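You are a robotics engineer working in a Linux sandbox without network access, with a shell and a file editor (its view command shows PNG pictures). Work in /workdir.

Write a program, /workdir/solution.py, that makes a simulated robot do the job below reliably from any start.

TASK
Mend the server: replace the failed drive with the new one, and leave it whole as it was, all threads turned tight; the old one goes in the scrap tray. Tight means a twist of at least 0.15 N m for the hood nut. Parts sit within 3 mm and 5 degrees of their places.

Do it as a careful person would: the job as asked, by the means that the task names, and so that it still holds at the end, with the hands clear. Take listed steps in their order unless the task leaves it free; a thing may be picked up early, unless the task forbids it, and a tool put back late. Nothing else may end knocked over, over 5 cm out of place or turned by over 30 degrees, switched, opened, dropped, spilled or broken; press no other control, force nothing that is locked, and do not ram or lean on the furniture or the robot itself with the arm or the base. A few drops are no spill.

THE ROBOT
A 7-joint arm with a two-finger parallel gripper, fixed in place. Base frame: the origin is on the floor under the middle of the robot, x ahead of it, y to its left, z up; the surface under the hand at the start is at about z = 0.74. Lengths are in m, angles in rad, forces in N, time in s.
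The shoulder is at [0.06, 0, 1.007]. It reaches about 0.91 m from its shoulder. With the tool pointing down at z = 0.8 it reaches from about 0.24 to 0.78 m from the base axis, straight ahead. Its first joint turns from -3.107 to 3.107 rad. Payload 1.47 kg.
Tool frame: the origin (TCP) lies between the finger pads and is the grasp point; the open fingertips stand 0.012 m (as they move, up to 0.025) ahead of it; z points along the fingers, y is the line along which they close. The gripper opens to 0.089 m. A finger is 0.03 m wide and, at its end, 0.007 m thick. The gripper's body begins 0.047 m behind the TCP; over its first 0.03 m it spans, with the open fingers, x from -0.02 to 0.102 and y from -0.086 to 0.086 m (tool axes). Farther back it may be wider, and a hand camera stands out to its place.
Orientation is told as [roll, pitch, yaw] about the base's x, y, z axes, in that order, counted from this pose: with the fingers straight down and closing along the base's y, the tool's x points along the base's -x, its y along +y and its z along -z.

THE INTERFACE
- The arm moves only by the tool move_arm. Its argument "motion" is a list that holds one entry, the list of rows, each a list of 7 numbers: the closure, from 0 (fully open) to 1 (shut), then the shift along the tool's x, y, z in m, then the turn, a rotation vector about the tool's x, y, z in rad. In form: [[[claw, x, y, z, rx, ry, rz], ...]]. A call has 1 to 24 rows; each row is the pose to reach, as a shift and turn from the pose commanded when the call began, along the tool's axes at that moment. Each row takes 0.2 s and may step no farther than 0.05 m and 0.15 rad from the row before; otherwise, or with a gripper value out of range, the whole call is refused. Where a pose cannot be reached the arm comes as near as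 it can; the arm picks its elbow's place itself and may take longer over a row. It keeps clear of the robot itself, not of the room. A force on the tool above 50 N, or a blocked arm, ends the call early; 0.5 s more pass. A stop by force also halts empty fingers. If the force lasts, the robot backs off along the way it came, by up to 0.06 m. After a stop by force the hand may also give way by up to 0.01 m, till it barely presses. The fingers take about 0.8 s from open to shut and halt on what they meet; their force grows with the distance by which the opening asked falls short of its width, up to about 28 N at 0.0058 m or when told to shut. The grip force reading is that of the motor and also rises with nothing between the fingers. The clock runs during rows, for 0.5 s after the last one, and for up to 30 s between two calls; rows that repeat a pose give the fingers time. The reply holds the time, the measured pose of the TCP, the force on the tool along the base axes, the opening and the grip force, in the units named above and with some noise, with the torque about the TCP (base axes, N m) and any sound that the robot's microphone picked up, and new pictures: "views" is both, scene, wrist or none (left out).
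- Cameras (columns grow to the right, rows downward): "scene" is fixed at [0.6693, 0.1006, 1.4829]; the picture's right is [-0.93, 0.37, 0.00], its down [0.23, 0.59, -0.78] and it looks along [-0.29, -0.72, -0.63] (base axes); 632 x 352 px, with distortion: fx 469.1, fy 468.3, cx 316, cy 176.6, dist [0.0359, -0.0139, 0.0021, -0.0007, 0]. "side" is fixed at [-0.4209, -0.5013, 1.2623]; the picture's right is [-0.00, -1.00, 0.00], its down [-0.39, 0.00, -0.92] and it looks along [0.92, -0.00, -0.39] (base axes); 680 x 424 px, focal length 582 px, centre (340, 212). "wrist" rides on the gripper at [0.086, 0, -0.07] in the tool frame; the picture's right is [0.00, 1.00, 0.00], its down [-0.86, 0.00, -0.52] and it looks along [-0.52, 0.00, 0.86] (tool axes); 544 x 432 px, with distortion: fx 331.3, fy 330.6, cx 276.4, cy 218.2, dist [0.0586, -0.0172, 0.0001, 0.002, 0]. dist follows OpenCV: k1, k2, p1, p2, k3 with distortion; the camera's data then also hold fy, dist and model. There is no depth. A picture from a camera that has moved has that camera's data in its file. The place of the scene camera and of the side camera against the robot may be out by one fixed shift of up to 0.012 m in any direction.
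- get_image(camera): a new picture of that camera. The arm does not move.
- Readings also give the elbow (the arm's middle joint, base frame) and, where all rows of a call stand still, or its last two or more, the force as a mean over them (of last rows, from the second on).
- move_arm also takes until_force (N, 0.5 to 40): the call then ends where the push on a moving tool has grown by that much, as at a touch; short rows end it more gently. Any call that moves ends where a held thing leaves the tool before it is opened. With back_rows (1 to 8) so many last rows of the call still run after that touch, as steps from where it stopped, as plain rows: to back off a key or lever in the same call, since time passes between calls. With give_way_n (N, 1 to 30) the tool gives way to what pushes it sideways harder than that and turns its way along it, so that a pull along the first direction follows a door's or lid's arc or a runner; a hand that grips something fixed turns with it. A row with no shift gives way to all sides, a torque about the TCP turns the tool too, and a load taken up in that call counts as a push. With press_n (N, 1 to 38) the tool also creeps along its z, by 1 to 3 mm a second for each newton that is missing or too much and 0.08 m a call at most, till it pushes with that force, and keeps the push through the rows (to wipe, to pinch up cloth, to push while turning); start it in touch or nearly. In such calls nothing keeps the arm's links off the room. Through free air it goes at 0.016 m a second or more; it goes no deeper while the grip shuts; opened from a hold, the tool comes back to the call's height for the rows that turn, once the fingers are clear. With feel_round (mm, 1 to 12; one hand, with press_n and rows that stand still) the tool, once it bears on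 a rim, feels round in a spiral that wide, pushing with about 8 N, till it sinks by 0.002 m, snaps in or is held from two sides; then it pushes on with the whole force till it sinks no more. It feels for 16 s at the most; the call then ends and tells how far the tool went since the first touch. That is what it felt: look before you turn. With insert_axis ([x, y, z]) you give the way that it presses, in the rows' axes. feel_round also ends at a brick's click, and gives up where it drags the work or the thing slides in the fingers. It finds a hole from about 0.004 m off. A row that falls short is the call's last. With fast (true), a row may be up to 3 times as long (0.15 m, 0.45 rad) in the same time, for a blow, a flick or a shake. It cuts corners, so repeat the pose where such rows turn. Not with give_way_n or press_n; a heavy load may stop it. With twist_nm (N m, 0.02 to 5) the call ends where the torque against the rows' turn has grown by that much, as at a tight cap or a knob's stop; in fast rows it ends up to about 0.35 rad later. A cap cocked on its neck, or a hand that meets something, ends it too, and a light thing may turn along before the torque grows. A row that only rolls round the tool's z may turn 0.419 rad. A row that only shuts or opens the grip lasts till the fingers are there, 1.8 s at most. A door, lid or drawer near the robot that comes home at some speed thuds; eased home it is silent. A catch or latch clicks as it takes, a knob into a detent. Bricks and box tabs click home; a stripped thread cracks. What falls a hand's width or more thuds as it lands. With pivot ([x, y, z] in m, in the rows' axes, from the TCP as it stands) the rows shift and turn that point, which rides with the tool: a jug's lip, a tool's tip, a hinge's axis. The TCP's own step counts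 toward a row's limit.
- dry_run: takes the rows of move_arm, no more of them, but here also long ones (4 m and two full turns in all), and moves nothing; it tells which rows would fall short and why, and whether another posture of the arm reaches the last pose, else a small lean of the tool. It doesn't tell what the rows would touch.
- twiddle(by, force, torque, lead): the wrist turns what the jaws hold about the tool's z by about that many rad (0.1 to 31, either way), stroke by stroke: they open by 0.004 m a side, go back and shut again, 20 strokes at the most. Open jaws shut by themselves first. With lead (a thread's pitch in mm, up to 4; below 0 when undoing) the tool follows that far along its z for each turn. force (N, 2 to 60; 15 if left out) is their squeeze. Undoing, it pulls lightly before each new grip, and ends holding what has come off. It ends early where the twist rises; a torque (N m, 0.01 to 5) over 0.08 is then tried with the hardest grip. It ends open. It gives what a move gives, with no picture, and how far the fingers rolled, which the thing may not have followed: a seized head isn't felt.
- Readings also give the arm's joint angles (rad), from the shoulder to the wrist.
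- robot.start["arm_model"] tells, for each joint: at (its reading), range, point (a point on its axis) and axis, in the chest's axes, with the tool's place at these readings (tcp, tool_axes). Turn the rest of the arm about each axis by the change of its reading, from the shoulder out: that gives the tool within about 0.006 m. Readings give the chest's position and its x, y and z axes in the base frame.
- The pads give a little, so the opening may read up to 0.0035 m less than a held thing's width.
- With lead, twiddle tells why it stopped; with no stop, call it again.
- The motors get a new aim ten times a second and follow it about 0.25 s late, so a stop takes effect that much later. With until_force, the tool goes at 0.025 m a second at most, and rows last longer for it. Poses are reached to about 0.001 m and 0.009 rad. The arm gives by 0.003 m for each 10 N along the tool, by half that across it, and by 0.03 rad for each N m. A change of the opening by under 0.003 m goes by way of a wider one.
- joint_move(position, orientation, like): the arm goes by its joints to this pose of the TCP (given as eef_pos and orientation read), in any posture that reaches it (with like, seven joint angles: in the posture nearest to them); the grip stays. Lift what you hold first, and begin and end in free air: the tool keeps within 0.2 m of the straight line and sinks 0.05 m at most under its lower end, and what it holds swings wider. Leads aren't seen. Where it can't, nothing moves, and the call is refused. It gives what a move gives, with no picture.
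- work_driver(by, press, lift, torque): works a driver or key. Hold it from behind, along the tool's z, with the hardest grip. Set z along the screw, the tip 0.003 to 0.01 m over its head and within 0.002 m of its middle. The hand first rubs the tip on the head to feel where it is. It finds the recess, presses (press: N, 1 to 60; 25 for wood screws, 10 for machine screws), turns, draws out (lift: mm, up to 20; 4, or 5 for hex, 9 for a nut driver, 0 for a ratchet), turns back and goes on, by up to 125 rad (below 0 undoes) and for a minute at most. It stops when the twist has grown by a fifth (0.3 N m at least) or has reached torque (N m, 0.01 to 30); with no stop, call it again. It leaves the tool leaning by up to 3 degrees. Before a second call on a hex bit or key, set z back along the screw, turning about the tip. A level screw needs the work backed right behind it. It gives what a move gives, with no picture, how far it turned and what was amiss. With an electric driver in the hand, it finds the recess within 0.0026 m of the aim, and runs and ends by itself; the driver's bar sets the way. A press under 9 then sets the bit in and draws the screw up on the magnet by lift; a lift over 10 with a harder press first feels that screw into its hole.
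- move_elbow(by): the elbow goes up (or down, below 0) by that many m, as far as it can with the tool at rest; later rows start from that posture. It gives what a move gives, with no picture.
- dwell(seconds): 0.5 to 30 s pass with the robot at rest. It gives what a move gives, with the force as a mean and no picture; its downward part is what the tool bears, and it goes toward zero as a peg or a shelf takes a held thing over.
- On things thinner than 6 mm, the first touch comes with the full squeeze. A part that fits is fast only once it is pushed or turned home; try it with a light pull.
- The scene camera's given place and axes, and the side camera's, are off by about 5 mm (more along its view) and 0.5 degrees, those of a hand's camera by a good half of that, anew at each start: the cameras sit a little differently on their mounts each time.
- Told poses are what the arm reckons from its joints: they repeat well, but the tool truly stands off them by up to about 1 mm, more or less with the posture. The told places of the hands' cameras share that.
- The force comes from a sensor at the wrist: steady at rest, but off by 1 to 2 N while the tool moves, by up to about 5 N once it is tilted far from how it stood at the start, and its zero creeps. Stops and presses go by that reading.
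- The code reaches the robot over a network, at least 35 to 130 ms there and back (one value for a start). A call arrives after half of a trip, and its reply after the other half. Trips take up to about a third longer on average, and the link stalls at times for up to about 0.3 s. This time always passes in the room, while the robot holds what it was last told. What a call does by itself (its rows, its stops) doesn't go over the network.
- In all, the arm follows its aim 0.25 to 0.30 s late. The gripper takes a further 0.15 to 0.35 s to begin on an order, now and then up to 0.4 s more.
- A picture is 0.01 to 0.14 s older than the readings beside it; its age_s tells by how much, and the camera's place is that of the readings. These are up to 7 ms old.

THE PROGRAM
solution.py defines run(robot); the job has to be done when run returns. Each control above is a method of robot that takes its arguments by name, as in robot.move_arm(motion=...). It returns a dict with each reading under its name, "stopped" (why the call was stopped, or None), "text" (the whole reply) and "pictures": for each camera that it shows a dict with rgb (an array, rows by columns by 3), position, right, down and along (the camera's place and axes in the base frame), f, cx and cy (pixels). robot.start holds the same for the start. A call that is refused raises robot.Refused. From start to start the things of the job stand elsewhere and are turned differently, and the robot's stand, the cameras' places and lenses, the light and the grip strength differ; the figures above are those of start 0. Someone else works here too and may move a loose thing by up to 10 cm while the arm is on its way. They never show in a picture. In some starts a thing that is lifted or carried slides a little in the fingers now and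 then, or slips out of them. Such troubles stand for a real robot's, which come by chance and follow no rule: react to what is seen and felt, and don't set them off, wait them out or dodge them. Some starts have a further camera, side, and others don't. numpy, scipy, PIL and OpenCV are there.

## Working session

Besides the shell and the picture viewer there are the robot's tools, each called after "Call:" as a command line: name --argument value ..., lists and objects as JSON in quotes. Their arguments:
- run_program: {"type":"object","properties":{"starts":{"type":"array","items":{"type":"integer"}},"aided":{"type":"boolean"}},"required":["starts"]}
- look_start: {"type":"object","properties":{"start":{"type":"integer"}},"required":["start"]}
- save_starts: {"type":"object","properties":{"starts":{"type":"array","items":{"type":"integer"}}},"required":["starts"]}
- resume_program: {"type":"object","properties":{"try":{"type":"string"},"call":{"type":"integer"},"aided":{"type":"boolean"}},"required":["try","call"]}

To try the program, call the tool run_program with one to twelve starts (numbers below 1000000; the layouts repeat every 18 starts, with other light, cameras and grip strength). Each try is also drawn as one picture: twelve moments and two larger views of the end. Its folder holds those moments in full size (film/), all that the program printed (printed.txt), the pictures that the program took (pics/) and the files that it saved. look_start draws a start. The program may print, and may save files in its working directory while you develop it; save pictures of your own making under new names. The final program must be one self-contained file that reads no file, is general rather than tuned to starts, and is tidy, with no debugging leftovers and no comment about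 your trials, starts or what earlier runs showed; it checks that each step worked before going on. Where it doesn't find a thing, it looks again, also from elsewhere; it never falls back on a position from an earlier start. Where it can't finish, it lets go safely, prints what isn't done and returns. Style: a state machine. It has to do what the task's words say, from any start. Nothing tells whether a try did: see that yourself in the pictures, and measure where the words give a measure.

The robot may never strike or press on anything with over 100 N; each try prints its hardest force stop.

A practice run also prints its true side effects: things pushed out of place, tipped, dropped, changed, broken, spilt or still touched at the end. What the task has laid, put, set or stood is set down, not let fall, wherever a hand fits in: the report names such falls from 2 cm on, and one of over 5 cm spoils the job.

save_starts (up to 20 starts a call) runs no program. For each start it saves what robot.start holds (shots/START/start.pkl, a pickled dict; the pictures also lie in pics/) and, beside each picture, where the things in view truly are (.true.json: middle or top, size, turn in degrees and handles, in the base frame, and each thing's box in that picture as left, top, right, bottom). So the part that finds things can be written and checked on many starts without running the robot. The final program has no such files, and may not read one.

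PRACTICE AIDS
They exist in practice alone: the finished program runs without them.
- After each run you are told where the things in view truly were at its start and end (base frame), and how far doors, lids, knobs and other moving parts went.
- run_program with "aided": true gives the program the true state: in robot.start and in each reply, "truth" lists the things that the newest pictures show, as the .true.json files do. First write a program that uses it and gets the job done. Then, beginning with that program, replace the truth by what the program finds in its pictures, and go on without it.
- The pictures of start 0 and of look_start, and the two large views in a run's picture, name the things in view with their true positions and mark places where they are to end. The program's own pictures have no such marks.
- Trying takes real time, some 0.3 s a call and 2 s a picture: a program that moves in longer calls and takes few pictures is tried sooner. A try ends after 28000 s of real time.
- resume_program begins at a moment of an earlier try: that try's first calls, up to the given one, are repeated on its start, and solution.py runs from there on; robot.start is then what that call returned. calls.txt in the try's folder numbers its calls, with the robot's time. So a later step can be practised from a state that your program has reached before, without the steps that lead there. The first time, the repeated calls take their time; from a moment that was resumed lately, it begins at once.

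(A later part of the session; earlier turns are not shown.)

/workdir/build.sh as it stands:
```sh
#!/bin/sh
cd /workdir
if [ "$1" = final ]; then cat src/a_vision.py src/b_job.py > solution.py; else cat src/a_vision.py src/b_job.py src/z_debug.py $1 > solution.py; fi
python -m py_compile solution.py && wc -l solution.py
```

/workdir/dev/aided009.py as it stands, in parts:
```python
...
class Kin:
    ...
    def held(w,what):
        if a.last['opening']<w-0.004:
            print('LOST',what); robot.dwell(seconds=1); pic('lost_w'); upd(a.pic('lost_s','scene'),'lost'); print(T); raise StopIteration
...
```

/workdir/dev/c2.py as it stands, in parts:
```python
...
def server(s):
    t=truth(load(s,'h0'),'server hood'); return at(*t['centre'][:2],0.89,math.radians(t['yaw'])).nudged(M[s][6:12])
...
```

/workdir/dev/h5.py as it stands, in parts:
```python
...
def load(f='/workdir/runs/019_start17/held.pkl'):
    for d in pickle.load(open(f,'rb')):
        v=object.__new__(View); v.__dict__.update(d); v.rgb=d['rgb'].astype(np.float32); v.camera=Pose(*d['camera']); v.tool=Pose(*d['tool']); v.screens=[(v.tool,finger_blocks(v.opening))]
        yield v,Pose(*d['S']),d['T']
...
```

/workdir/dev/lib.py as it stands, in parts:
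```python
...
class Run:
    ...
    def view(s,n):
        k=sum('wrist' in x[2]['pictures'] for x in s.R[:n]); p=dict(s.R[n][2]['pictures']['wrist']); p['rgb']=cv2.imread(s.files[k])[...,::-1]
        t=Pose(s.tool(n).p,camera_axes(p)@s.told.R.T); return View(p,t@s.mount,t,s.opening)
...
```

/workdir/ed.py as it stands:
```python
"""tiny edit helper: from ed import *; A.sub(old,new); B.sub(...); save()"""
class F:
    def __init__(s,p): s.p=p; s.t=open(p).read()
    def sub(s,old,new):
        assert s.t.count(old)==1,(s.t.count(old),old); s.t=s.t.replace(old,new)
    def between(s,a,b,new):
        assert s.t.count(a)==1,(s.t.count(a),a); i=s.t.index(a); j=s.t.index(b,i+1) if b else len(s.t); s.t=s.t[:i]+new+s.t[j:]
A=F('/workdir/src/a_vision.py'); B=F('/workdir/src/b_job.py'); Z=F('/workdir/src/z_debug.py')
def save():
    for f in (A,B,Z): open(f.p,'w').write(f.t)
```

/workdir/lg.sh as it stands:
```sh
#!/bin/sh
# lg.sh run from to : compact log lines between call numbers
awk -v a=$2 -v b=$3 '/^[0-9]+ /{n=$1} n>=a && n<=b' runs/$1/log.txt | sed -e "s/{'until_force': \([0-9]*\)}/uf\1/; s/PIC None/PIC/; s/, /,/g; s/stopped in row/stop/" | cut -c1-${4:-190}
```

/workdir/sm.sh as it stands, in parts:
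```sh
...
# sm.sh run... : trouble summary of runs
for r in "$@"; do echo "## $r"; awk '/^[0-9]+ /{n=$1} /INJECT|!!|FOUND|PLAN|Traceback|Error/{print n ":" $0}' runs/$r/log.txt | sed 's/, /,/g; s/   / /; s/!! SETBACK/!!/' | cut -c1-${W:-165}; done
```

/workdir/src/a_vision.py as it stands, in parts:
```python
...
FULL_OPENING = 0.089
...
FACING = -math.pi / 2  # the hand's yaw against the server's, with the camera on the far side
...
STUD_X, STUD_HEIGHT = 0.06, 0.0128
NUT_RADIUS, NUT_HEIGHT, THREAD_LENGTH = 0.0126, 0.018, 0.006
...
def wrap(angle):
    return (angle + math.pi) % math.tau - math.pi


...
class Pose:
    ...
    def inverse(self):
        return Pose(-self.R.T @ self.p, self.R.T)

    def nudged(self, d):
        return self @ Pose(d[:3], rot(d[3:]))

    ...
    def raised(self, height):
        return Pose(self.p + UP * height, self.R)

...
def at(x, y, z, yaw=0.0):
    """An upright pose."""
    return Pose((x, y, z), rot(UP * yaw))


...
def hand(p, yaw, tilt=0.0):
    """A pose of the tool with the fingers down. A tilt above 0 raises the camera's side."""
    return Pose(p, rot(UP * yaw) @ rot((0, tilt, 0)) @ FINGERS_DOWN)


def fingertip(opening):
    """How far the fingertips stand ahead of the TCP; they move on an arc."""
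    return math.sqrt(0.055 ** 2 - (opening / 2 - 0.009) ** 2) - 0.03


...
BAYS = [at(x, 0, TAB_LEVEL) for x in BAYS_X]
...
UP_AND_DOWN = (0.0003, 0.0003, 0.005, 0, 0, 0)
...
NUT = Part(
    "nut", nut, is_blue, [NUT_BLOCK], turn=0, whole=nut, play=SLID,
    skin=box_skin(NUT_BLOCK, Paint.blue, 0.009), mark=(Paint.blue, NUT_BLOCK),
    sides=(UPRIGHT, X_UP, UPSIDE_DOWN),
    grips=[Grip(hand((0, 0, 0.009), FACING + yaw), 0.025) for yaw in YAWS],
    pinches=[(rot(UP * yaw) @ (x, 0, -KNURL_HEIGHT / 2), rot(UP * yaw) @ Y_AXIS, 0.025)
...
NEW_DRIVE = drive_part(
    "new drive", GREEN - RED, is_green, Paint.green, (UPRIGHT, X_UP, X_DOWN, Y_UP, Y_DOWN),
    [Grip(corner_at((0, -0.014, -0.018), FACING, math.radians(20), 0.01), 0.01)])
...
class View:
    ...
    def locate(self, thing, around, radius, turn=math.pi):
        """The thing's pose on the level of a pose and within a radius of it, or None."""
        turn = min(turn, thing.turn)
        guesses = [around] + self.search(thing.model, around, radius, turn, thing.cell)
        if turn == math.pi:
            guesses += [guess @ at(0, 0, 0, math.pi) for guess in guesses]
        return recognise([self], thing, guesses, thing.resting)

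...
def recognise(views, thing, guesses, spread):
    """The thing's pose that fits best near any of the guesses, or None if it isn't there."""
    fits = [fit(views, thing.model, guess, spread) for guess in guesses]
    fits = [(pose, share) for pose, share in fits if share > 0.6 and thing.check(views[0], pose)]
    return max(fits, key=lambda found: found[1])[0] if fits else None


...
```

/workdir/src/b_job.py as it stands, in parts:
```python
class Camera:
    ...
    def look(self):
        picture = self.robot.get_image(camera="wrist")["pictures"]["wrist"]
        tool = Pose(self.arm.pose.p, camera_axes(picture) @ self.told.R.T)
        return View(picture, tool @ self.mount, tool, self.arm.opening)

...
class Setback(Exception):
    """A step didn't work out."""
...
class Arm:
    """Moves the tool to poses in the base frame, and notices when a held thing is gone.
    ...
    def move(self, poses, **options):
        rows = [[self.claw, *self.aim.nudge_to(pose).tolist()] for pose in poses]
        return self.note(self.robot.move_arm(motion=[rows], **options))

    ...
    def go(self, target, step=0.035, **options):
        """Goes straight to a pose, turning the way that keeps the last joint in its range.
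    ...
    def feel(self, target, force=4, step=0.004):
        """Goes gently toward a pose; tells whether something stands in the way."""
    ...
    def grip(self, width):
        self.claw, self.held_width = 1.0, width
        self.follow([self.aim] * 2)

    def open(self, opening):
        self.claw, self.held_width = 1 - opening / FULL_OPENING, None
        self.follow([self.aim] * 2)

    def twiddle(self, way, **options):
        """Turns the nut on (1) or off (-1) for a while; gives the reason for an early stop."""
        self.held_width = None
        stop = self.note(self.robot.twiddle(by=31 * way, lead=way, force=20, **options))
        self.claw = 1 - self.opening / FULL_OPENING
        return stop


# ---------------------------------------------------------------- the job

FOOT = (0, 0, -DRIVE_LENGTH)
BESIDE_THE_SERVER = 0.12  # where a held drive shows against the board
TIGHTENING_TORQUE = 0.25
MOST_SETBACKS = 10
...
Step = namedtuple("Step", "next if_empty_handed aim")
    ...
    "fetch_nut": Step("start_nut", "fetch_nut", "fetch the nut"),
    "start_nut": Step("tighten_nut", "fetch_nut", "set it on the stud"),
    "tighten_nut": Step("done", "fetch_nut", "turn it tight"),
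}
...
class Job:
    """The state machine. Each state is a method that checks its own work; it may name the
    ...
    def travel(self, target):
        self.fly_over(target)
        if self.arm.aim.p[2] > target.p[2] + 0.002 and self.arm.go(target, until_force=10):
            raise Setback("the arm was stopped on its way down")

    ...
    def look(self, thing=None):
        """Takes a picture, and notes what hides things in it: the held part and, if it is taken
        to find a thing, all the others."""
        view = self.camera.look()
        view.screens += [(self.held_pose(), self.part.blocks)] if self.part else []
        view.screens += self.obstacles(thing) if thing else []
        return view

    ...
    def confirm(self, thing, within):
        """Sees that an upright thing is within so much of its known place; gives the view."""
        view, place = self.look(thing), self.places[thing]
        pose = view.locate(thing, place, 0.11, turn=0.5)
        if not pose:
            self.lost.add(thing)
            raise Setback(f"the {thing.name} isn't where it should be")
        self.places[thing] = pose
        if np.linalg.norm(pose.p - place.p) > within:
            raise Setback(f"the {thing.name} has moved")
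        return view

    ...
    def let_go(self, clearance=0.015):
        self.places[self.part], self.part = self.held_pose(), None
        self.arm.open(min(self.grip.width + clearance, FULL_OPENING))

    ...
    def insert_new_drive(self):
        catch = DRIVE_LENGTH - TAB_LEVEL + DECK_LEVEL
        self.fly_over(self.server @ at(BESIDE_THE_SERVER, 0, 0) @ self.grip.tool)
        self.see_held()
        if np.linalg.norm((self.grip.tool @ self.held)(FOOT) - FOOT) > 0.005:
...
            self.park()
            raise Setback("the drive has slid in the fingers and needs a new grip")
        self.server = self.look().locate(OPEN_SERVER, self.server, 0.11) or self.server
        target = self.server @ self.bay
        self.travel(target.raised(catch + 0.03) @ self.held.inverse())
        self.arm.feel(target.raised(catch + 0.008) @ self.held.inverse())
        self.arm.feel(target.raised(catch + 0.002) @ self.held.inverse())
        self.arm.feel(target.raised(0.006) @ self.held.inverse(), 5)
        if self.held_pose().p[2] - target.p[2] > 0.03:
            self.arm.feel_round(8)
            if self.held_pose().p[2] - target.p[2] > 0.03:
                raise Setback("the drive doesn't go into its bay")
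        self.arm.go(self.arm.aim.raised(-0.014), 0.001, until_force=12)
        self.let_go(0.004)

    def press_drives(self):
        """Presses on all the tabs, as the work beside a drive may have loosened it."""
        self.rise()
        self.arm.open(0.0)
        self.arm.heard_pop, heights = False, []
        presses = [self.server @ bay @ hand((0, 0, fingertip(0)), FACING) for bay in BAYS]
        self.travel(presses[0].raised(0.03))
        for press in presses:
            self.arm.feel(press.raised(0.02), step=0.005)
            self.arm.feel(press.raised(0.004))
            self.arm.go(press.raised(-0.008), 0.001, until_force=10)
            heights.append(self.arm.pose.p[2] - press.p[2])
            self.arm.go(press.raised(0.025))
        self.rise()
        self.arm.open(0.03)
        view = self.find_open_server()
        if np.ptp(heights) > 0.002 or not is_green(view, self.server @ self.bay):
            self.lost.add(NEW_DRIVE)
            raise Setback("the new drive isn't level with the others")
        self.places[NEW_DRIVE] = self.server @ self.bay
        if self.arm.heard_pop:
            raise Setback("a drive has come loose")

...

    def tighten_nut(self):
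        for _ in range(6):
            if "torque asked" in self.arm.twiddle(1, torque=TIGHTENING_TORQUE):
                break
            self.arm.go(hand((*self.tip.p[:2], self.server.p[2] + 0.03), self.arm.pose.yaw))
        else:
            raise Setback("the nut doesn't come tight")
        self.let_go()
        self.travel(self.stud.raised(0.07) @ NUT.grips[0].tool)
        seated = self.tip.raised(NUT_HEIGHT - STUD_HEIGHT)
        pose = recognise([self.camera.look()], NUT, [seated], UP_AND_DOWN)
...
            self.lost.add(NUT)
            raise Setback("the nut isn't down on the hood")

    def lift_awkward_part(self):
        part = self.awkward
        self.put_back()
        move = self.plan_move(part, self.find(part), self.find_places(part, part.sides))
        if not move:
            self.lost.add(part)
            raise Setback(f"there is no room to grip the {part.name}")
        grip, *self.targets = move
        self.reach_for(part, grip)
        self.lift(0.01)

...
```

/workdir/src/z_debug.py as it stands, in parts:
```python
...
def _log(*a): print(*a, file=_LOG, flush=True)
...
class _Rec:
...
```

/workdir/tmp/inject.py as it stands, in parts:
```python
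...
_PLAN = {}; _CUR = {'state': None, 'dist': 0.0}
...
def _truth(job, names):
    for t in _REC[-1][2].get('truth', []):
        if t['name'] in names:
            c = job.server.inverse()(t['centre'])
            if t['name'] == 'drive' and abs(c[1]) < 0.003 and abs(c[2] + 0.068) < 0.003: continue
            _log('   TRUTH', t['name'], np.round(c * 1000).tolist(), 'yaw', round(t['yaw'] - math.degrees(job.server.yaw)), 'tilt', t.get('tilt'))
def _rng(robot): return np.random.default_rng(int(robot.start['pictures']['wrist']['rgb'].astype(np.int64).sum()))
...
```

```bash
cd /workdir && cat > tmp/exp_pull.py <<'EOF'
def run(robot):
    r=_Rec(robot); arm=Arm(r); arm.claw=1-arm.opening/FULL_OPENING
    arm.go(hand((*arm.pose.p[:2],0.917),arm.pose.yaw)); arm.grip(0.025); o=[]
    for k in range(14):
        arm.move([arm.aim.nudged((0,0,0,0,0,-0.012))]*3); x=_REC[-1][2]; o.append('%.3f:%.2f'%(x['orientation'][2],x['moment'][2]))
    print(*o)
EOF
./build.sh tmp/exp_pull.py; grep -h twid runs/023_start208/log.txt | tail -1 | cut -c1-20
```

```text
1716 solution.py
177 twid 0 {'by': 31
```

Call:
resume_program --try "023_start204" --call 176 --aided true

```text
start 204: the program ran to its end; ended at 656 s after 16 calls; force stops 0; side effects: server nut is still touched; picture: runs/027_start204/film.png
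truly, at the start (base frame, m): server hood middle [0.477, -0.477, 0.879], turned -135.0 degrees; drive middle [0.385, -0.625, 0.81], turned -135.0 degrees; hood nut middle [0.434, -0.519, 0.899], turned -135.0 degrees; scrap tray top [0.222, -0.632, 0.752], turned -45.0 degrees
truly, at the end (base frame, m): server hood middle [0.477, -0.477, 0.879], turned -135.0 degrees; drive middle [0.519, -0.434, 0.822], turned -135.0 degrees; drive middle [0.498, -0.455, 0.822], turned -135.0 degrees; drive middle [0.478, -0.475, 0.822], turned -135.0 degrees; drive middle [0.457, -0.496, 0.822], turned -135.0 degrees; hood nut middle [0.434, -0.519, 0.899], turned -146.0 degrees; failed drive middle [0.224, -0.633, 0.76], turned 161.0 degrees; scrap tray top [0.222, -0.632, 0.752], turned -45.0 degrees; server middle [0.477, -0.477, 0.825], turned -135.0 degrees; brown work board middle [0.462, -0.463, 0.761], turned -135.0 degrees; scrap tray middle [0.222, -0.632, 0.762], turned -45.0 degrees; leaflet middle [0.747, -0.698, 0.873], turned -137.0 degrees
2.777:-0.13 2.791:-0.16 2.800:-0.12 2.817:-0.06 2.826:-0.11 2.841:-0.14 2.852:-0.14 2.861:-0.12 2.876:-0.11 2.888:-0.09 2.897:-0.13 2.915:0.03 2.922:-0.06 2.939:-0.07
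```

```bash
cd /workdir && cat > tmp/exp_pull.py <<'EOF'
def run(robot):
    r=_Rec(robot); arm=Arm(r); arm.claw=1-arm.opening/FULL_OPENING
    def m(): return np.mean([r.dwell(seconds=0.5)['moment'][2] for _ in range(4)])
    arm.go(hand((*arm.pose.p[:2],0.917),arm.pose.yaw)); o=['%.2f'%m()]; arm.grip(0.025); o+=['%.3f:%.2f'%(arm.pose.yaw,m())]
    for k in range(10):
        arm.move([arm.aim.nudged((0,0,0,0,0,0.015))]*2); o.append('%.3f:%.2f'%(arm.pose.yaw,m()))
    print(*o)
EOF
./build.sh tmp/exp_pull.py
```

```text
1717 solution.py
```

Call:
resume_program --try "023_start204" --call 176 --aided true

```text
start 204: the program ran to its end; ended at 699 s after 60 calls; force stops 0; side effects: server nut is still touched; picture: runs/028_start204/film.png
truly, at the start (base frame, m): server hood middle [0.477, -0.477, 0.879], turned -135.0 degrees; drive middle [0.385, -0.625, 0.81], turned -135.0 degrees; hood nut middle [0.434, -0.519, 0.899], turned -135.0 degrees; scrap tray top [0.222, -0.632, 0.752], turned -45.0 degrees
truly, at the end (base frame, m): server hood middle [0.477, -0.477, 0.879], turned -135.0 degrees; hood nut middle [0.434, -0.519, 0.899], turned -163.0 degrees; failed drive middle [0.224, -0.633, 0.76], turned 163.0 degrees; scrap tray top [0.222, -0.632, 0.752], turned -45.0 degrees; server middle [0.477, -0.477, 0.825], turned -135.0 degrees; brown work board middle [0.462, -0.463, 0.761], turned -135.0 degrees; scrap tray middle [0.222, -0.632, 0.762], turned -45.0 degrees; leaflet middle [0.747, -0.698, 0.873], turned -137.0 degrees
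-0.01 2.769:-0.01 2.760:0.03 2.742:0.07 2.733:0.06 2.717:0.08 2.700:0.06 2.686:0.07 2.670:0.07 2.655:0.06 2.646:0.07 2.628:0.06
```

```bash
cd /workdir && cat > tmp/exp_pull.py <<'EOF'
def run(robot):
    r=_Rec(robot); arm=Arm(r); arm.claw=1-arm.opening/FULL_OPENING
    arm.go(hand((*arm.pose.p[:2],0.917),arm.pose.yaw)); arm.grip(0.025); o=[]
    def ny(): 
        t=r.get_image(camera='wrist').get('truth',[]); return [round(x['yaw']) for x in t if x['name']=='hood nut']
    print(ny())
    for lim in (0.1,0.15,0.2,0.25,0.3,0.35,0.4,0.5,0.6,0.8,1.0):
        y=arm.pose.yaw; s=arm.move([arm.aim.nudged((0,0,0,0,0,0.02*k)) for k in range(1,21)],twist_nm=lim); x=_REC[-1][2]
        print(lim,'turned %.3f'%wrap(y-arm.pose.yaw),'M',x['moment'][2],'stop' if s else '-',x.get('heard',''),ny(),end=' | ')
EOF
./build.sh tmp/exp_pull.py
```

```text
1719 solution.py
```

Call:
resume_program --try "023_start204" --call 176 --aided true

```text
start 204: the program ran to its end; ended at 670 s after 25 calls; force stops 0; side effects: server nut is still touched; picture: runs/029_start204/film.png
truly, at the start (base frame, m): server hood middle [0.477, -0.477, 0.879], turned -135.0 degrees; drive middle [0.385, -0.625, 0.81], turned -135.0 degrees; hood nut middle [0.434, -0.519, 0.899], turned -135.0 degrees; scrap tray top [0.222, -0.632, 0.752], turned -45.0 degrees
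truly, at the end (base frame, m): server hood middle [0.477, -0.477, 0.879], turned -135.0 degrees; hood nut middle [0.434, -0.519, 0.899], turned 180.0 degrees; failed drive middle [0.224, -0.633, 0.76], turned 166.0 degrees; scrap tray top [0.222, -0.632, 0.752], turned -45.0 degrees; server middle [0.477, -0.477, 0.825], turned -135.0 degrees; brown work board middle [0.462, -0.463, 0.761], turned -135.0 degrees; scrap tray middle [0.222, -0.632, 0.762], turned -45.0 degrees; leaflet middle [0.747, -0.698, 0.873], turned -137.0 degrees
[-156]
0.1 turned 0.010 M -0.24 stop  [-156] | 0.15 turned 0.005 M -0.09 stop  [-157] | 0.2 turned 0.009 M -0.13 stop  [-157] | 0.25 turned 0.015 M -0.14 stop  [-158] | 0.3 turned 0.023 M -0.21 stop  [-160] | 0.35 turned 0.056 M -0.06 stop  [-162] | 0.4 turned 0.086 M -0.16 stop  [-167] | 0.5 turned 0.137 M -0.17 stop  [-173] | 0.6 turned 0.386 M 0.08 -  [-178] | 0.8 turned 0.389 M 0.31 -  [-180] | 1.0 turned 0.403 M 0.42 -  [180] |
```

```bash
cd /workdir && cat > tmp/exp_pull.py <<'EOF'
def run(robot):
    r=_Rec(robot); arm=Arm(r); arm.claw=1-arm.opening/FULL_OPENING
    home=hand((*arm.pose.p[:2],0.917),arm.pose.yaw); arm.go(home); o=[]
    def ny(): 
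        t=r.get_image(camera='wrist').get('truth',[]); return [round(x['yaw'],1) for x in t if x['name']=='hood nut']
    arm.grip(0.025); arm.go(home.nudged((0,0,0,0,0,-0.7))); print(ny())
    for lim in (0.06,0.09,0.12,0.15,0.18,0.21,0.25,0.3,0.35,0.4,0.45):
        arm.open(0.035); arm.go(home); arm.grip(0.025); m0=r.dwell(seconds=1)['moment'][2]
        s=arm.move([arm.aim.nudged((0,0,0,0,0,0.02*k)) for k in range(1,25)],twist_nm=lim); x=_REC[-1][2]
        print(lim,m0,'stop' if s else '-',x.get('heard',''),ny(),end=' | ')
    arm.open(0.035); arm.go(home)
    for t in (0.5,1.0,5):
        x=r.twiddle(by=6,lead=1,force=60,torque=t); print(t,x['fingers rolled'],x['stopped'],x.get('heard'),ny())
EOF
./build.sh tmp/exp_pull.py
```

```text
1723 solution.py
```

Call:
resume_program --try "023_start204" --call 176 --aided true

```text
start 204: the program ran to its end; ended at 836 s after 78 calls; force stops 0; side effects: none; picture: runs/030_start204/film.png
truly, at the start (base frame, m): server hood middle [0.477, -0.477, 0.879], turned -135.0 degrees; drive middle [0.385, -0.625, 0.81], turned -135.0 degrees; hood nut middle [0.434, -0.519, 0.899], turned -135.0 degrees; scrap tray top [0.222, -0.632, 0.752], turned -45.0 degrees
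truly, at the end (base frame, m): server hood middle [0.477, -0.477, 0.879], turned -135.0 degrees; hood nut middle [0.434, -0.519, 0.899], turned -179.0 degrees; failed drive middle [0.224, -0.633, 0.76], turned 162.0 degrees; scrap tray top [0.222, -0.632, 0.752], turned -45.0 degrees; server middle [0.477, -0.477, 0.825], turned -135.0 degrees; brown work board middle [0.462, -0.463, 0.761], turned -135.0 degrees; scrap tray middle [0.222, -0.632, 0.762], turned -45.0 degrees; leaflet middle [0.747, -0.698, 0.873], turned -137.0 degrees
[-116.0]
0.06 -0.01 stop  [-132.0] | 0.09 -0.02 stop  [-137.0] | 0.12 0.01 stop  [-144.0] | 0.15 0.0 stop  [-147.0] | 0.18 0.01 stop  [-150.0] | 0.21 0.0 stop  [-152.0] | 0.25 -0.09 stop  [-156.0] | 0.3 0.06 stop  [-159.0] | 0.35 0.03 stop  [-165.0] | 0.4 -0.02 stop  [-167.0] | 0.45 -0.05 stop  [-173.0] | 0.5 6.004 None None [-176.0]
1.0 6.004 None None [-178.0]
5 6.004 None None [-179.0]
```

```bash
cd /workdir && grep -h 'twist_nm' runs/030_start204/log.txt | head -1 | sed 's/.*stopped/stopped/' | cut -c1-200; python - <<'EOF'
import pickle,glob
print(sorted(round(max(r[2].get('gripper_force',0) for r in pickle.load(open(f,'rb')))) for f in glob.glob('/workdir/runs/02[013]*/rec.pkl')))
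EOF
cat > tmp/e1.py <<'EOF'
from ed import *
B.sub('''        self.claw = 1 - self.opening / FULL_OPENING
        return stop
''','''        self.claw = 1 - self.opening / FULL_OPENING
        return stop

    def twist(self, torque):
        """Slowly turns the held nut on; tells whether it came to resist with that torque."""
        turns = [self.aim.nudged((0, 0, 0, 0, 0, 0.025 * k)) for k in range(1, 25)]
        return "torque" in self.move(turns, twist_nm=torque)
''')
B.sub("TIGHTENING_TORQUE = 0.25","SNUG_TORQUE, TIGHT_TORQUE = 0.2, 0.3")
B.between("    def tighten_nut(self):","    def lift_awkward_part",'''    def run_nut_down(self):
        for _ in range(6):
            if "torque asked" in self.arm.twiddle(1, torque=SNUG_TORQUE):
                return
            self.arm.go(hand((*self.tip.p[:2], self.server.p[2] + 0.03), self.arm.pose.yaw))
        raise Setback("the nut doesn't come to a stop")

    def tighten_nut(self):
        seated, grip = self.tip.raised(NUT_HEIGHT - STUD_HEIGHT), NUT.grips[0]
        self.arm.open(grip.opening)
        self.arm.go(seated.raised(0.002) @ grip.tool)
        self.arm.grip(grip.width)
        if not self.arm.twist(TIGHT_TORQUE):
            raise Setback("the nut doesn't come tight")
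        self.let_go()
        self.travel(seated.raised(0.05) @ grip.tool)
        pose = recognise([self.camera.look()], NUT, [seated], UP_AND_DOWN)
        if not pose or abs(pose.p[2] - seated.p[2]) > 0.0025:
            self.lost.add(NUT)
            raise Setback("the nut isn't down on the hood")

''')
B.sub('''    "start_nut": Step("tighten_nut", "fetch_nut", "set it on the stud"),
''','''    "start_nut": Step("run_nut_down", "fetch_nut", "set it on the stud"),
    "run_nut_down": Step("tighten_nut", "fetch_nut", "screw it down"),
''')
save()
EOF
PYTHONPATH=. python tmp/e1.py && ./build.sh
```

```text
stopped in row 16: the torque grew by the amount asked; the commanded pose is now the measured one
[27, 28, 28, 28, 28, 28, 28, 28, 28, 28, 28, 28, 28, 28, 28, 28, 28, 29, 29, 29, 29, 29, 29, 29, 29, 29]
1722 solution.py
```

```bash
cd /workdir && cat > tmp/e1.py <<'EOF'
from ed import *
B.sub('''    def run_nut_down(self):
''','''    def run_nut_down(self):
        self.places[NUT], self.part = self.tip.raised(NUT_HEIGHT - STUD_HEIGHT), None
''')
B.sub('''        seated, grip = self.tip.raised(NUT_HEIGHT - STUD_HEIGHT), NUT.grips[0]
        self.arm.open(grip.opening)
''','''        seated, grip = self.places[NUT], NUT.grips[0]
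''')
B.sub('''        if not self.arm.twist(TIGHT_TORQUE):
            raise Setback("the nut doesn't come tight")
        self.let_go()
''','''        tight = self.arm.twist(TIGHT_TORQUE)
        self.arm.open(grip.opening)
        if not tight:
            raise Setback("the nut doesn't come tight")
''')
B.sub('''        if not pose or abs(pose.p[2] - seated.p[2]) > 0.0025:
            self.lost.add(NUT)
''','''        if not pose or abs(pose.p[2] - seated.p[2]) > 0.0025:
            self.lost.add(NUT)
''')
save()
EOF
PYTHONPATH=. python tmp/e1.py && ./build.sh
```

```text
1723 solution.py
```

Call:
run_program --starts '[216,217,218,219,220,221,222,223]'

```text
start 216: the program ran to its end; ended at 718 s after 221 calls; force stops 0; side effects: none; picture: runs/031_start216/film.png
truly, at the start (base frame, m): server hood middle [0.406, -0.477, 0.879], turned -135.0 degrees; drive middle [0.314, -0.625, 0.81], turned -135.0 degrees; hood nut middle [0.363, -0.519, 0.899], turned -135.0 degrees; scrap tray top [0.257, -0.699, 0.752], turned 144.0 degrees
truly, at the end (base frame, m): server hood middle [0.406, -0.477, 0.879], turned -135.0 degrees; drive middle [0.407, -0.475, 0.822], turned -135.0 degrees; hood nut middle [0.363, -0.519, 0.899], turned -161.0 degrees; failed drive middle [0.257, -0.701, 0.76], turned 136.0 degrees; scrap tray top [0.257, -0.699, 0.752], turned 144.0 degrees; server middle [0.406, -0.477, 0.825], turned -135.0 degrees; brown work board middle [0.392, -0.463, 0.761], turned -135.0 degrees; scrap tray middle [0.257, -0.699, 0.762], turned 144.0 degrees; leaflet middle [0.692, -0.631, 0.873], turned -142.0 degrees
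Trying to press the drives home: a drive has come loose
Job done.

start 217: the program ran to its end; ended at 680 s after 198 calls; force stops 0; side effects: none; picture: runs/031_start217/film.png
truly, at the start (base frame, m): server hood middle [0.441, -0.512, 0.879], turned -135.0 degrees; drive middle [0.349, -0.661, 0.81], turned -135.0 degrees; hood nut middle [0.399, -0.554, 0.899], turned -135.0 degrees; scrap tray top [0.187, -0.668, 0.752], turned -45.0 degrees; server middle [0.441, -0.512, 0.825], turned -135.0 degrees
truly, at the end (base frame, m): server hood middle [0.441, -0.512, 0.879], turned -135.0 degrees; drive middle [0.442, -0.511, 0.822], turned -135.0 degrees; hood nut middle [0.398, -0.554, 0.899], turned -161.0 degrees; failed drive middle [0.188, -0.669, 0.76], turned 140.0 degrees; scrap tray top [0.187, -0.668, 0.752], turned -45.0 degrees; server middle [0.441, -0.512, 0.825], turned -135.0 degrees; brown work board middle [0.427, -0.498, 0.761], turned -135.0 degrees; scrap tray middle [0.187, -0.668, 0.762], turned -45.0 degrees; leaflet middle [0.635, -0.783, 0.873], turned -141.0 degrees
Job done.

start 218: the program ran to its end; ended at 687 s after 200 calls; force stops 0; side effects: none; picture: runs/031_start218/film.png
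truly, at the start (base frame, m): server hood middle [0.3, -0.441, 0.879], turned -135.0 degrees; drive middle [0.208, -0.59, 0.81], turned -135.0 degrees; hood nut middle [0.257, -0.484, 0.899], turned -135.0 degrees; scrap tray top [0.045, -0.597, 0.752], turned -45.0 degrees; server middle [0.3, -0.441, 0.825], turned -135.0 degrees; brown work board middle [0.286, -0.427, 0.761], turned -135.0 degrees
truly, at the end (base frame, m): server hood middle [0.3, -0.441, 0.879], turned -135.0 degrees; drive middle [0.301, -0.44, 0.822], turned -135.0 degrees; hood nut middle [0.257, -0.484, 0.899], turned -161.0 degrees; failed drive middle [0.047, -0.6, 0.76], turned 134.0 degrees; scrap tray top [0.045, -0.597, 0.752], turned -45.0 degrees; server middle [0.3, -0.441, 0.825], turned -135.0 degrees; brown work board middle [0.286, -0.427, 0.761], turned -135.0 degrees; scrap tray middle [0.045, -0.597, 0.762], turned -45.0 degrees; leaflet middle [0.572, -0.561, 0.873], turned -136.0 degrees
Job done.

start 219: the program ran to its end; ended at 674 s after 198 calls; force stops 0; side effects: none; picture: runs/031_start219/film.png
truly, at the start (base frame, m): server hood middle [0.441, -0.512, 0.879], turned -135.0 degrees; drive middle [0.349, -0.661, 0.81], turned -135.0 degrees; hood nut middle [0.399, -0.554, 0.899], turned -135.0 degrees; scrap tray top [0.187, -0.668, 0.752], turned -45.0 degrees; server middle [0.441, -0.512, 0.825], turned -135.0 degrees; scrap tray middle [0.187, -0.668, 0.762], turned -45.0 degrees
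truly, at the end (base frame, m): server hood middle [0.441, -0.512, 0.879], turned -135.0 degrees; drive middle [0.443, -0.511, 0.822], turned -135.0 degrees; hood nut middle [0.399, -0.554, 0.899], turned -160.0 degrees; failed drive middle [0.187, -0.669, 0.76], turned 134.0 degrees; scrap tray top [0.187, -0.668, 0.752], turned -45.0 degrees; server middle [0.441, -0.512, 0.825], turned -135.0 degrees; brown work board middle [0.427, -0.498, 0.761], turned -135.0 degrees; scrap tray middle [0.187, -0.668, 0.762], turned -45.0 degrees; leaflet middle [0.714, -0.682, 0.873], turned -136.0 degrees
Job done.

start 220: the program ran to its end; ended at 730 s after 233 calls; force stops 0; side effects: none; picture: runs/031_start220/film.png
truly, at the start (base frame, m): server hood middle [0.406, -0.406, 0.879], turned -135.0 degrees; drive middle [0.314, -0.554, 0.81], turned -135.0 degrees; hood nut middle [0.363, -0.448, 0.899], turned -135.0 degrees; scrap tray top [0.151, -0.561, 0.752], turned -45.0 degrees; server middle [0.406, -0.406, 0.825], turned -135.0 degrees; brown work board middle [0.392, -0.392, 0.761], turned -135.0 degrees
truly, at the end (base frame, m): server hood middle [0.406, -0.406, 0.879], turned -135.0 degrees; drive middle [0.407, -0.405, 0.822], turned -135.0 degrees; hood nut middle [0.363, -0.448, 0.899], turned -160.0 degrees; failed drive middle [0.152, -0.563, 0.76], turned 146.0 degrees; scrap tray top [0.151, -0.562, 0.752], turned -45.0 degrees; server middle [0.406, -0.406, 0.825], turned -135.0 degrees; brown work board middle [0.392, -0.392, 0.761], turned -135.0 degrees; leaflet middle [0.543, -0.684, 0.873], turned -129.0 degrees; scrap tray middle [0.151, -0.562, 0.762], turned -45.0 degrees
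Trying to lift the hood off: the hood has moved
Trying to lift the hood off: the hood has moved
Trying to lift the hood off: the hood has moved
Trying to lift the hood off: the hood has moved
Job done.

start 221: the program ran to its end; ended at 678 s after 198 calls; force stops 0; side effects: none; picture: runs/031_start221/film.png
truly, at the start (base frame, m): server hood middle [0.441, -0.512, 0.879], turned -135.0 degrees; drive middle [0.349, -0.66, 0.81], turned -135.0 degrees; hood nut middle [0.399, -0.554, 0.899], turned -135.0 degrees; scrap tray top [0.187, -0.668, 0.752], turned -45.0 degrees; server middle [0.441, -0.512, 0.825], turned -135.0 degrees; brown work board middle [0.427, -0.498, 0.761], turned -135.0 degrees
truly, at the end (base frame, m): server hood middle [0.441, -0.512, 0.879], turned -135.0 degrees; drive middle [0.443, -0.511, 0.822], turned -135.0 degrees; hood nut middle [0.399, -0.554, 0.899], turned -162.0 degrees; failed drive middle [0.189, -0.669, 0.76], turned 157.0 degrees; scrap tray top [0.187, -0.668, 0.752], turned -45.0 degrees; server middle [0.441, -0.512, 0.825], turned -135.0 degrees; brown work board middle [0.427, -0.498, 0.761], turned -135.0 degrees; scrap tray middle [0.187, -0.668, 0.762], turned -45.0 degrees; leaflet middle [0.709, -0.684, 0.873], turned -125.0 degrees
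Job done.

start 222: the program ran to its end; ended at 694 s after 208 calls; force stops 0; side effects: none; picture: runs/031_start222/film.png
truly, at the start (base frame, m): server hood middle [0.477, -0.477, 0.879], turned -135.0 degrees; drive middle [0.385, -0.625, 0.81], turned -135.0 degrees; hood nut middle [0.434, -0.519, 0.899], turned -135.0 degrees; scrap tray top [0.222, -0.632, 0.752], turned -45.0 degrees; server middle [0.477, -0.477, 0.825], turned -135.0 degrees; scrap tray middle [0.222, -0.632, 0.762], turned -45.0 degrees
truly, at the end (base frame, m): server hood middle [0.476, -0.477, 0.879], turned -135.0 degrees; drive middle [0.478, -0.475, 0.822], turned -135.0 degrees; hood nut middle [0.434, -0.519, 0.899], turned -160.0 degrees; failed drive middle [0.223, -0.633, 0.76], turned 148.0 degrees; scrap tray top [0.222, -0.632, 0.752], turned -45.0 degrees; server middle [0.476, -0.477, 0.825], turned -135.0 degrees; brown work board middle [0.462, -0.462, 0.761], turned -135.0 degrees; scrap tray middle [0.222, -0.632, 0.762], turned -45.0 degrees; leaflet middle [0.747, -0.697, 0.873], turned -137.0 degrees
Trying to fetch the hood: the hood has moved
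Job done.

start 223: the program ran to its end; ended at 715 s after 223 calls; force stops 0; side effects: none; picture: runs/031_start223/film.png
truly, at the start (base frame, m): server hood middle [0.441, -0.371, 0.879], turned -135.0 degrees; drive middle [0.349, -0.519, 0.81], turned -135.0 degrees; hood nut middle [0.399, -0.413, 0.899], turned -135.0 degrees; scrap tray top [0.187, -0.526, 0.752], turned -45.0 degrees; scrap tray middle [0.187, -0.526, 0.762], turned -45.0 degrees
truly, at the end (base frame, m): server hood middle [0.441, -0.371, 0.879], turned -135.0 degrees; drive middle [0.443, -0.369, 0.822], turned -135.0 degrees; hood nut middle [0.399, -0.413, 0.899], turned -163.0 degrees; failed drive middle [0.188, -0.528, 0.76], turned 148.0 degrees; scrap tray top [0.187, -0.526, 0.752], turned -45.0 degrees; server middle [0.441, -0.371, 0.825], turned -135.0 degrees; brown work board middle [0.427, -0.357, 0.761], turned -135.0 degrees; scrap tray middle [0.187, -0.526, 0.762], turned -45.0 degrees; leaflet middle [0.744, -0.539, 0.873], turned -139.0 degrees
Trying to press the drives home: a drive has come loose
Job done.
```

```bash
cd /workdir && for f in runs/031_*/log.txt; do awk '/^==/{s=$2} /heard/{match($0,/heard: [a-z, ]*/); printf "%s@%s:%s | ", substr(s,1,6), $1, substr($0,RSTART+7,RLENGTH-7)} END{print ""}' $f; done; awk '/== lift_hood/{p=1} /== park_hood/{p=0} p && /see|take|!!/' runs/031_start220/log.txt | cut -c1-110; grep mount runs/031_start220/log.txt; ./lg.sh 031_start216 120 137 150 | sed 's/ J \[[^]]*\]//; s/\[[-0-9.]*,[-0-9.]*,2.3[0-9]*\] //'
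```

```text
pull_o@80:pop | insert@115:snap | press_@135:pop | press_@158:snap | 
pull_o@80:pop | insert@115:snap | insert@116:pop, pop | press_@127:snap | press_@135:snap | 
pull_o@81:pop | insert@117:snap | 
pull_o@80:pop | insert@115:snap | 
pull_o@114:pop | insert@150:snap | 
pull_o@79:pop | insert@115:snap | insert@116:pop, pop | press_@127:snap | press_@135:snap | 
pull_o@80:pop | insert@115:snap | 
pull_o@81:pop | insert@117:snap | press_@129:pop | press_@152:snap | 
   see hood 0.95 [-0.5, -0.0, -0.2, 0.0, 0.0, -0.0] other 0.95
   see hood 0.73 [92.3, -0.1, 0.2, 0.0, 0.0, -0.0] other 0.69
!! SETBACK lift_hood the hood has moved
   see hood 0.87 [-0.0, -0.2, 0.1, 0.0, 0.0, 0.1] other 0.72
!! SETBACK lift_hood the hood has moved
   see hood 0.96 [-0.3, 0.1, 0.2, 0.0, 0.0, 0.0] other 0.95
   see hood 0.71 [92.6, -0.1, 0.1, 0.0, 0.0, -0.0] other 0.71
!! SETBACK lift_hood the hood has moved
   see hood 0.90 [-0.0, 0.0, 0.1, 0.0, 0.0, 0.0] other 1.00
!! SETBACK lift_hood the hood has moved
   see hood 0.95 [-0.3, 0.0, 0.1, 0.0, 0.0, 0.0] other 0.90
   see hood 0.73 [-0.5, -0.2, -0.0, 0.0, 0.0, -0.0] other 0.70
   take hood [-0.3, -0.1, 0.1, 0.0, 0.0, -0.1] w 0.014 off [-0.1, 0.3, 0.9, -0.1, 0.2, -0.0]
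   mount [-2.2, -0.6, 4.8, -0.3, 0.0, -0.0] server [405.1, -406.4, 889.6, 0.0, 0.0, -135.1] miss 0.10
228 move 24 {'twist_nm': 0.3} 724.1 [0.3626, -0.4487, 0.9187] [0.0, -0.002, 2.185] F [0.7, 0.4, 0.3] w 0.0245 J [-0.6, 0.3, -0.4, -0.1] stopped in row 8: the torque grew by the amount asked; the commanded pose is now the measured one
120 move 2 uf10 398.6 [0.4478,-0.4343,0.9383] F [0.5,-0.8,0.0] w 0.0 
121 move 3 uf4 399.7 [0.4477,-0.4344,0.9287] F [0.2,0.1,0.2] w 0.0 
122 move 6 uf4 401.6 [0.4482,-0.4339,0.9122] F [0.3,-0.2,0.1] w 0.0 
123 move 13 uf10 404.4 [0.4482,-0.4344,0.9087] F [0.1,-0.1,0.5] w 0.0 stop 11: FORCE
124 move 2  405.4 [0.4469,-0.4341,0.9331] F [0.6,-0.5,-0.5] w 0.0 
125 move 7 uf4 407.4 [0.4269,-0.4552,0.928] F [-0.1,-0.4,-0.4] w 0.0 
126 move 5 uf4 409.1 [0.4267,-0.4551,0.9118] F [0.2,0.0,0.0] w 0.0 
127 move 13 uf10 411.9 [0.427,-0.4551,0.9087] F [-0.1,-0.5,0.7] w 0.0 stop 11: FORCE
128 move 2  412.9 [0.4267,-0.4545,0.9337] F [0.1,-0.3,-0.2] w 0.0 
129 move 7 uf4 414.9 [0.4073,-0.4747,0.9281] F [0.4,-0.6,-0.3] w 0.0 
130 move 5 uf4 416.5 [0.4068,-0.475,0.912] F [0.2,-0.4,-0.1] w 0.0 
131 move 13 uf10 419.3 [0.407,-0.4751,0.9086] F [-0.3,0.1,0.3] w 0.0 stop 11: FORCE
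132 move 2  420.3 [0.4065,-0.4753,0.9337] F [0.4,-0.5,0.3] w 0.0 
133 move 7 uf4 422.3 [0.3864,-0.4958,0.9285] F [0.5,-0.7,-0.5] w 0.0 
134 move 6 uf4 424.1 [0.386,-0.4957,0.912] F [0.6,-0.4,0.0] w 0.0 
135 move 13 uf10 426.9 [0.3858,-0.496,0.9087] F [0.3,0.1,0.4] w 0.0 heard: pop; stop 11: FORCE
136 move 2  427.9 [0.3871,-0.4955,0.9335] F [0.2,-0.8,0.3] w 0.0 
137 move 3  429.1 [0.387,-0.4955,0.9566] F [0.3,-0.2,-0.2] w 0.0 
```

```bash
cd /workdir && for s in 216 217 218 219 220 221 222 223; do awk '/== insert_new/{p=1} /== press_dr/{p=0} p && /move/{a=b;b=$0} /take new/{t=$0} /held new/{h=$0} END{split(t,x,"off"); split(h,y,"slip"); print "off" x[2], "slip" y[2]; print "   ", b}' runs/031_start$s/log.txt | sed 's/ J \[[^]]*\]//; s/, /,/g' | tr '\n' ' ' | cut -c1-200; echo; done
cat > tmp/exp_pull.py <<'EOF'
def run(robot):
    r=_Rec(robot); arm=Arm(r); arm.claw=1-arm.opening/FULL_OPENING
    S=at(0.4772,-0.4770,0.890,math.radians(-135)); arm.open(0.0)
    for F in (2,3,4,5,6,6,6,6,6,6,6,10,10,10,10,6):
      print(F,end=': ')
      for bay in BAYS:
        n=len(_REC); press=S@bay@hand((0,0,fingertip(0)),FACING)
        arm.go(press.raised(0.004),0.005); arm.go(press.raised(-0.008),0.001,until_force=F); h=arm.pose.p[2]-press.p[2]; arm.go(press.raised(0.01))
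        print(''.join(x[2].get('heard','') for x in _REC[n:]) or '-',end=' ')
      print(end='| ')
EOF
./build.sh tmp/exp_pull.py
```

```text
off [0.3,0.1,0.4,0.0,-0.2,0.1] slip [-0.0,-0.3,-0.2,-0.0,-0.2,0.2]     116 move 2  392.5 [0.4014,-0.4695,0.895] [-0.002,0.353,2.349] F [0.45,-0.38,0.05] w 0.0136  

off [-0.3,-0.2,0.4,0.1,-0.2,-0.0] slip [0.1,-0.2,-0.9,-0.3,0.1,0.0]     116 move 2  391.2 [0.4372,-0.5045,0.8947] [0.0,0.358,2.358] F [0.23,0.53,-0.12] w 0.0136 heard: pop,pop 

off [-0.0,-0.0,-0.4,-0.1,0.2,-0.2] slip [-0.2,0.0,-0.5,-0.1,0.2,-0.2]     118 move 2  399.5 [0.2951,-0.4341,0.8948] [0.0,0.351,2.359] F [-0.15,-0.07,0.66] w 0.0136  

off [0.5,0.3,-0.0,0.1,-0.3,-0.2] slip [-0.2,0.2,-0.4,-0.1,-0.3,-0.1]     116 move 2  387.2 [0.4359,-0.5057,0.8944] [-0.002,0.356,2.356] F [0.15,0.07,0.54] w 0.0136  

off [0.2,0.3,-0.0,0.0,0.0,-0.3] slip [0.1,0.2,-0.4,-0.1,0.2,-0.1]     151 move 2  448.5 [0.4009,-0.3983,0.8946] [0.007,0.356,2.36] F [-0.13,0.2,-0.15] w 0.0136  

off [-0.4,-0.5,-0.2,0.1,0.1,-0.4] slip [-0.1,-0.7,-0.6,0.1,0.3,-0.4]     116 move 2  391.4 [0.4379,-0.5047,0.895] [0.005,0.349,2.365] F [-0.15,-0.34,-0.22] w 0.0136 heard: pop,pop 

off [0.5,-0.3,0.4,-0.2,-0.2,0.1] slip [0.1,-0.1,0.1,-0.2,-0.1,0.0]     116 move 2  392.7 [0.4718,-0.4692,0.8937] [-0.003,0.353,2.355] F [-0.1,-0.05,0.26] w 0.0136  

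off [-0.2,0.2,-0.7,-0.1,0.0,0.1] slip [0.1,0.2,-0.9,0.1,-0.1,0.0]     118 move 2  391.9 [0.4365,-0.3638,0.8962] [0.0,0.347,2.355] F [-0.61,-0.1,-0.02] w 0.0137  

1733 solution.py
```

Call:
resume_program --try "023_start204" --call 123 --aided true

```text
start 204: the program ran to its end; ended at 786 s after 193 calls; force stops 0; side effects: none; picture: runs/032_start204/film.png
truly, at the start (base frame, m): server hood middle [0.477, -0.477, 0.879], turned -135.0 degrees; drive middle [0.385, -0.625, 0.81], turned -135.0 degrees; hood nut middle [0.434, -0.519, 0.899], turned -135.0 degrees; scrap tray top [0.222, -0.632, 0.752], turned -45.0 degrees
truly, at the end (base frame, m): server hood middle [0.619, -0.307, 0.779], turned -135.0 degrees; drive middle [0.519, -0.435, 0.822], turned -135.0 degrees; drive middle [0.499, -0.455, 0.822], turned -135.0 degrees; drive middle [0.478, -0.476, 0.822], turned -135.0 degrees; drive middle [0.458, -0.496, 0.822], turned -135.0 degrees; hood nut middle [0.3, -0.513, 0.757], turned 166.0 degrees; failed drive middle [0.224, -0.633, 0.76], turned 166.0 degrees; scrap tray top [0.222, -0.632, 0.752], turned -45.0 degrees; server middle [0.477, -0.477, 0.825], turned -135.0 degrees; brown work board middle [0.462, -0.463, 0.761], turned -135.0 degrees; scrap tray middle [0.222, -0.632, 0.762], turned -45.0 degrees; leaflet middle [0.747, -0.698, 0.873], turned -137.0 degrees
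2: - snap - snap | 3: - - - - | 4: - pop - - | 5: - snap - - | 6: - - - - | 6: - - - - | 6: - - - - | 6: - - - - | 6: - - - - | 6: - - - - | 6: - - - - | 10: - - - - | 10: - - - - | 10: - - - - | 10: - - - - | 6: - - - - |
```

```bash
cd /workdir && cat > tmp/e1.py <<'EOF'
from ed import *
B.sub('''        self.arm.feel(target.raised(0.006) @ self.held.inverse(), 5)
''','''        self.arm.feel(target.raised(0.004) @ self.held.inverse(), 5)
''')
B.sub('''        self.arm.go(self.arm.aim.raised(-0.014), 0.001, until_force=12)
''','')
B.sub("self.arm.go(press.raised(-0.008), 0.001, until_force=10)","self.arm.go(press.raised(-0.008), 0.001, until_force=7)")
B.sub("pose = view.locate(thing, place, 0.11, turn=0.5)","pose = view.locate(thing, place, min(10 * within, 0.11), turn=0.5)")
save()
EOF
PYTHONPATH=. python tmp/e1.py && ./build.sh && sed -n '/def insert_new_drive/,/def press_drives/p' src/b_job.py; for f in runs/0{23,31}_*/log.txt; do grep -h '   see ' $f; done | awk '{n=$2; if($3!~/^[0-9N]/){n=n" "$3; s=$4} else s=$3; if(s=="NONE") none[n]++; else {c[n]++; if(!(n in m)||s<m[n]) m[n]=s; if(s<0.7) low[n]++}} END{for(n in c) print n, c[n], "min", m[n], "below.7", low[n]+0, "none", none[n]+0}'; for f in runs/0{23,31}_*/log.txt; do grep -h '   held ' $f; done | awk '{n=$2; if($3!~/^[0-9N]/){n=n" "$3; s=$4} else s=$3; c[n]++; if(!(n in m)||s<m[n]) m[n]=s; if(s<0.62) low[n]++} END{for(n in c) print "held", n, c[n], "min", m[n], "below.62", low[n]+0}'
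```

```text
1722 solution.py
    def insert_new_drive(self):
        catch = DRIVE_LENGTH - TAB_LEVEL + DECK_LEVEL
        self.fly_over(self.server @ at(BESIDE_THE_SERVER, 0, 0) @ self.grip.tool)
        self.see_held()
        if np.linalg.norm((self.grip.tool @ self.held)(FOOT) - FOOT) > 0.005:
            self.targets = self.find_places(NEW_DRIVE)
            self.park()
            raise Setback("the drive has slid in the fingers and needs a new grip")
        self.server = self.look().locate(OPEN_SERVER, self.server, 0.11) or self.server
        target = self.server @ self.bay
        self.travel(target.raised(catch + 0.03) @ self.held.inverse())
        self.arm.feel(target.raised(catch + 0.008) @ self.held.inverse())
        self.arm.feel(target.raised(catch + 0.002) @ self.held.inverse())
        self.arm.feel(target.raised(0.004) @ self.held.inverse(), 5)
        if self.held_pose().p[2] - target.p[2] > 0.03:
            self.arm.feel_round(8)
            if self.held_pose().p[2] - target.p[2] > 0.03:
                raise Setback("the drive doesn't go into its bay")
        self.let_go(0.004)

    def press_drives(self):
nut 121 min 0.63 below.7 1 none 1
stud 20 min 0.78 below.7 0 none 0
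open server 62 min 0.65 below.7 11 none 0
scrap tray 40 min 0.84 below.7 0 none 0
hood 129 min 0.71 below.7 0 none 0
new drive 62 min 0.73 below.7 0 none 0
server 140 min 0.70 below.7 0 none 0
held nut 80 min 0.62 below.62 0
held failed drive 40 min 0.79 below.62 0
held hood 79 min 0.68 below.62 0
held new drive 20 min 0.68 below.62 0
```

```bash
cd /workdir && cat > tmp/exp_new.py <<'EOF'
_run0 = run
class _End(BaseException): pass
def _end(self):
    _truth(self, ['drive', 'failed drive']); raise _End()
_SLIDE = []
_lift1 = Job.lift
def _lift2(self, step):
    if self.part is NEW_DRIVE and _SLIDE:
        d = _SLIDE.pop(); _log('   INJECT slide', d); self.arm.go(self.arm.aim.raised(d))
    _lift1(self, step)
Job.lift = _lift2
def run(robot):
    g = _rng(robot)
    if g.random() < 0.25: _SLIDE.append(round(g.uniform(0.006, 0.012), 4))
    else: _PLAN['new drive', 'out'] = g.uniform(0.12, 0.42)
    Job.fetch_hood = _end
    try: _run0(robot)
    except _End: print('REACHED fetch_hood')
EOF
./build.sh "tmp/inject.py tmp/exp_new.py"
```

```text
1767 solution.py
```

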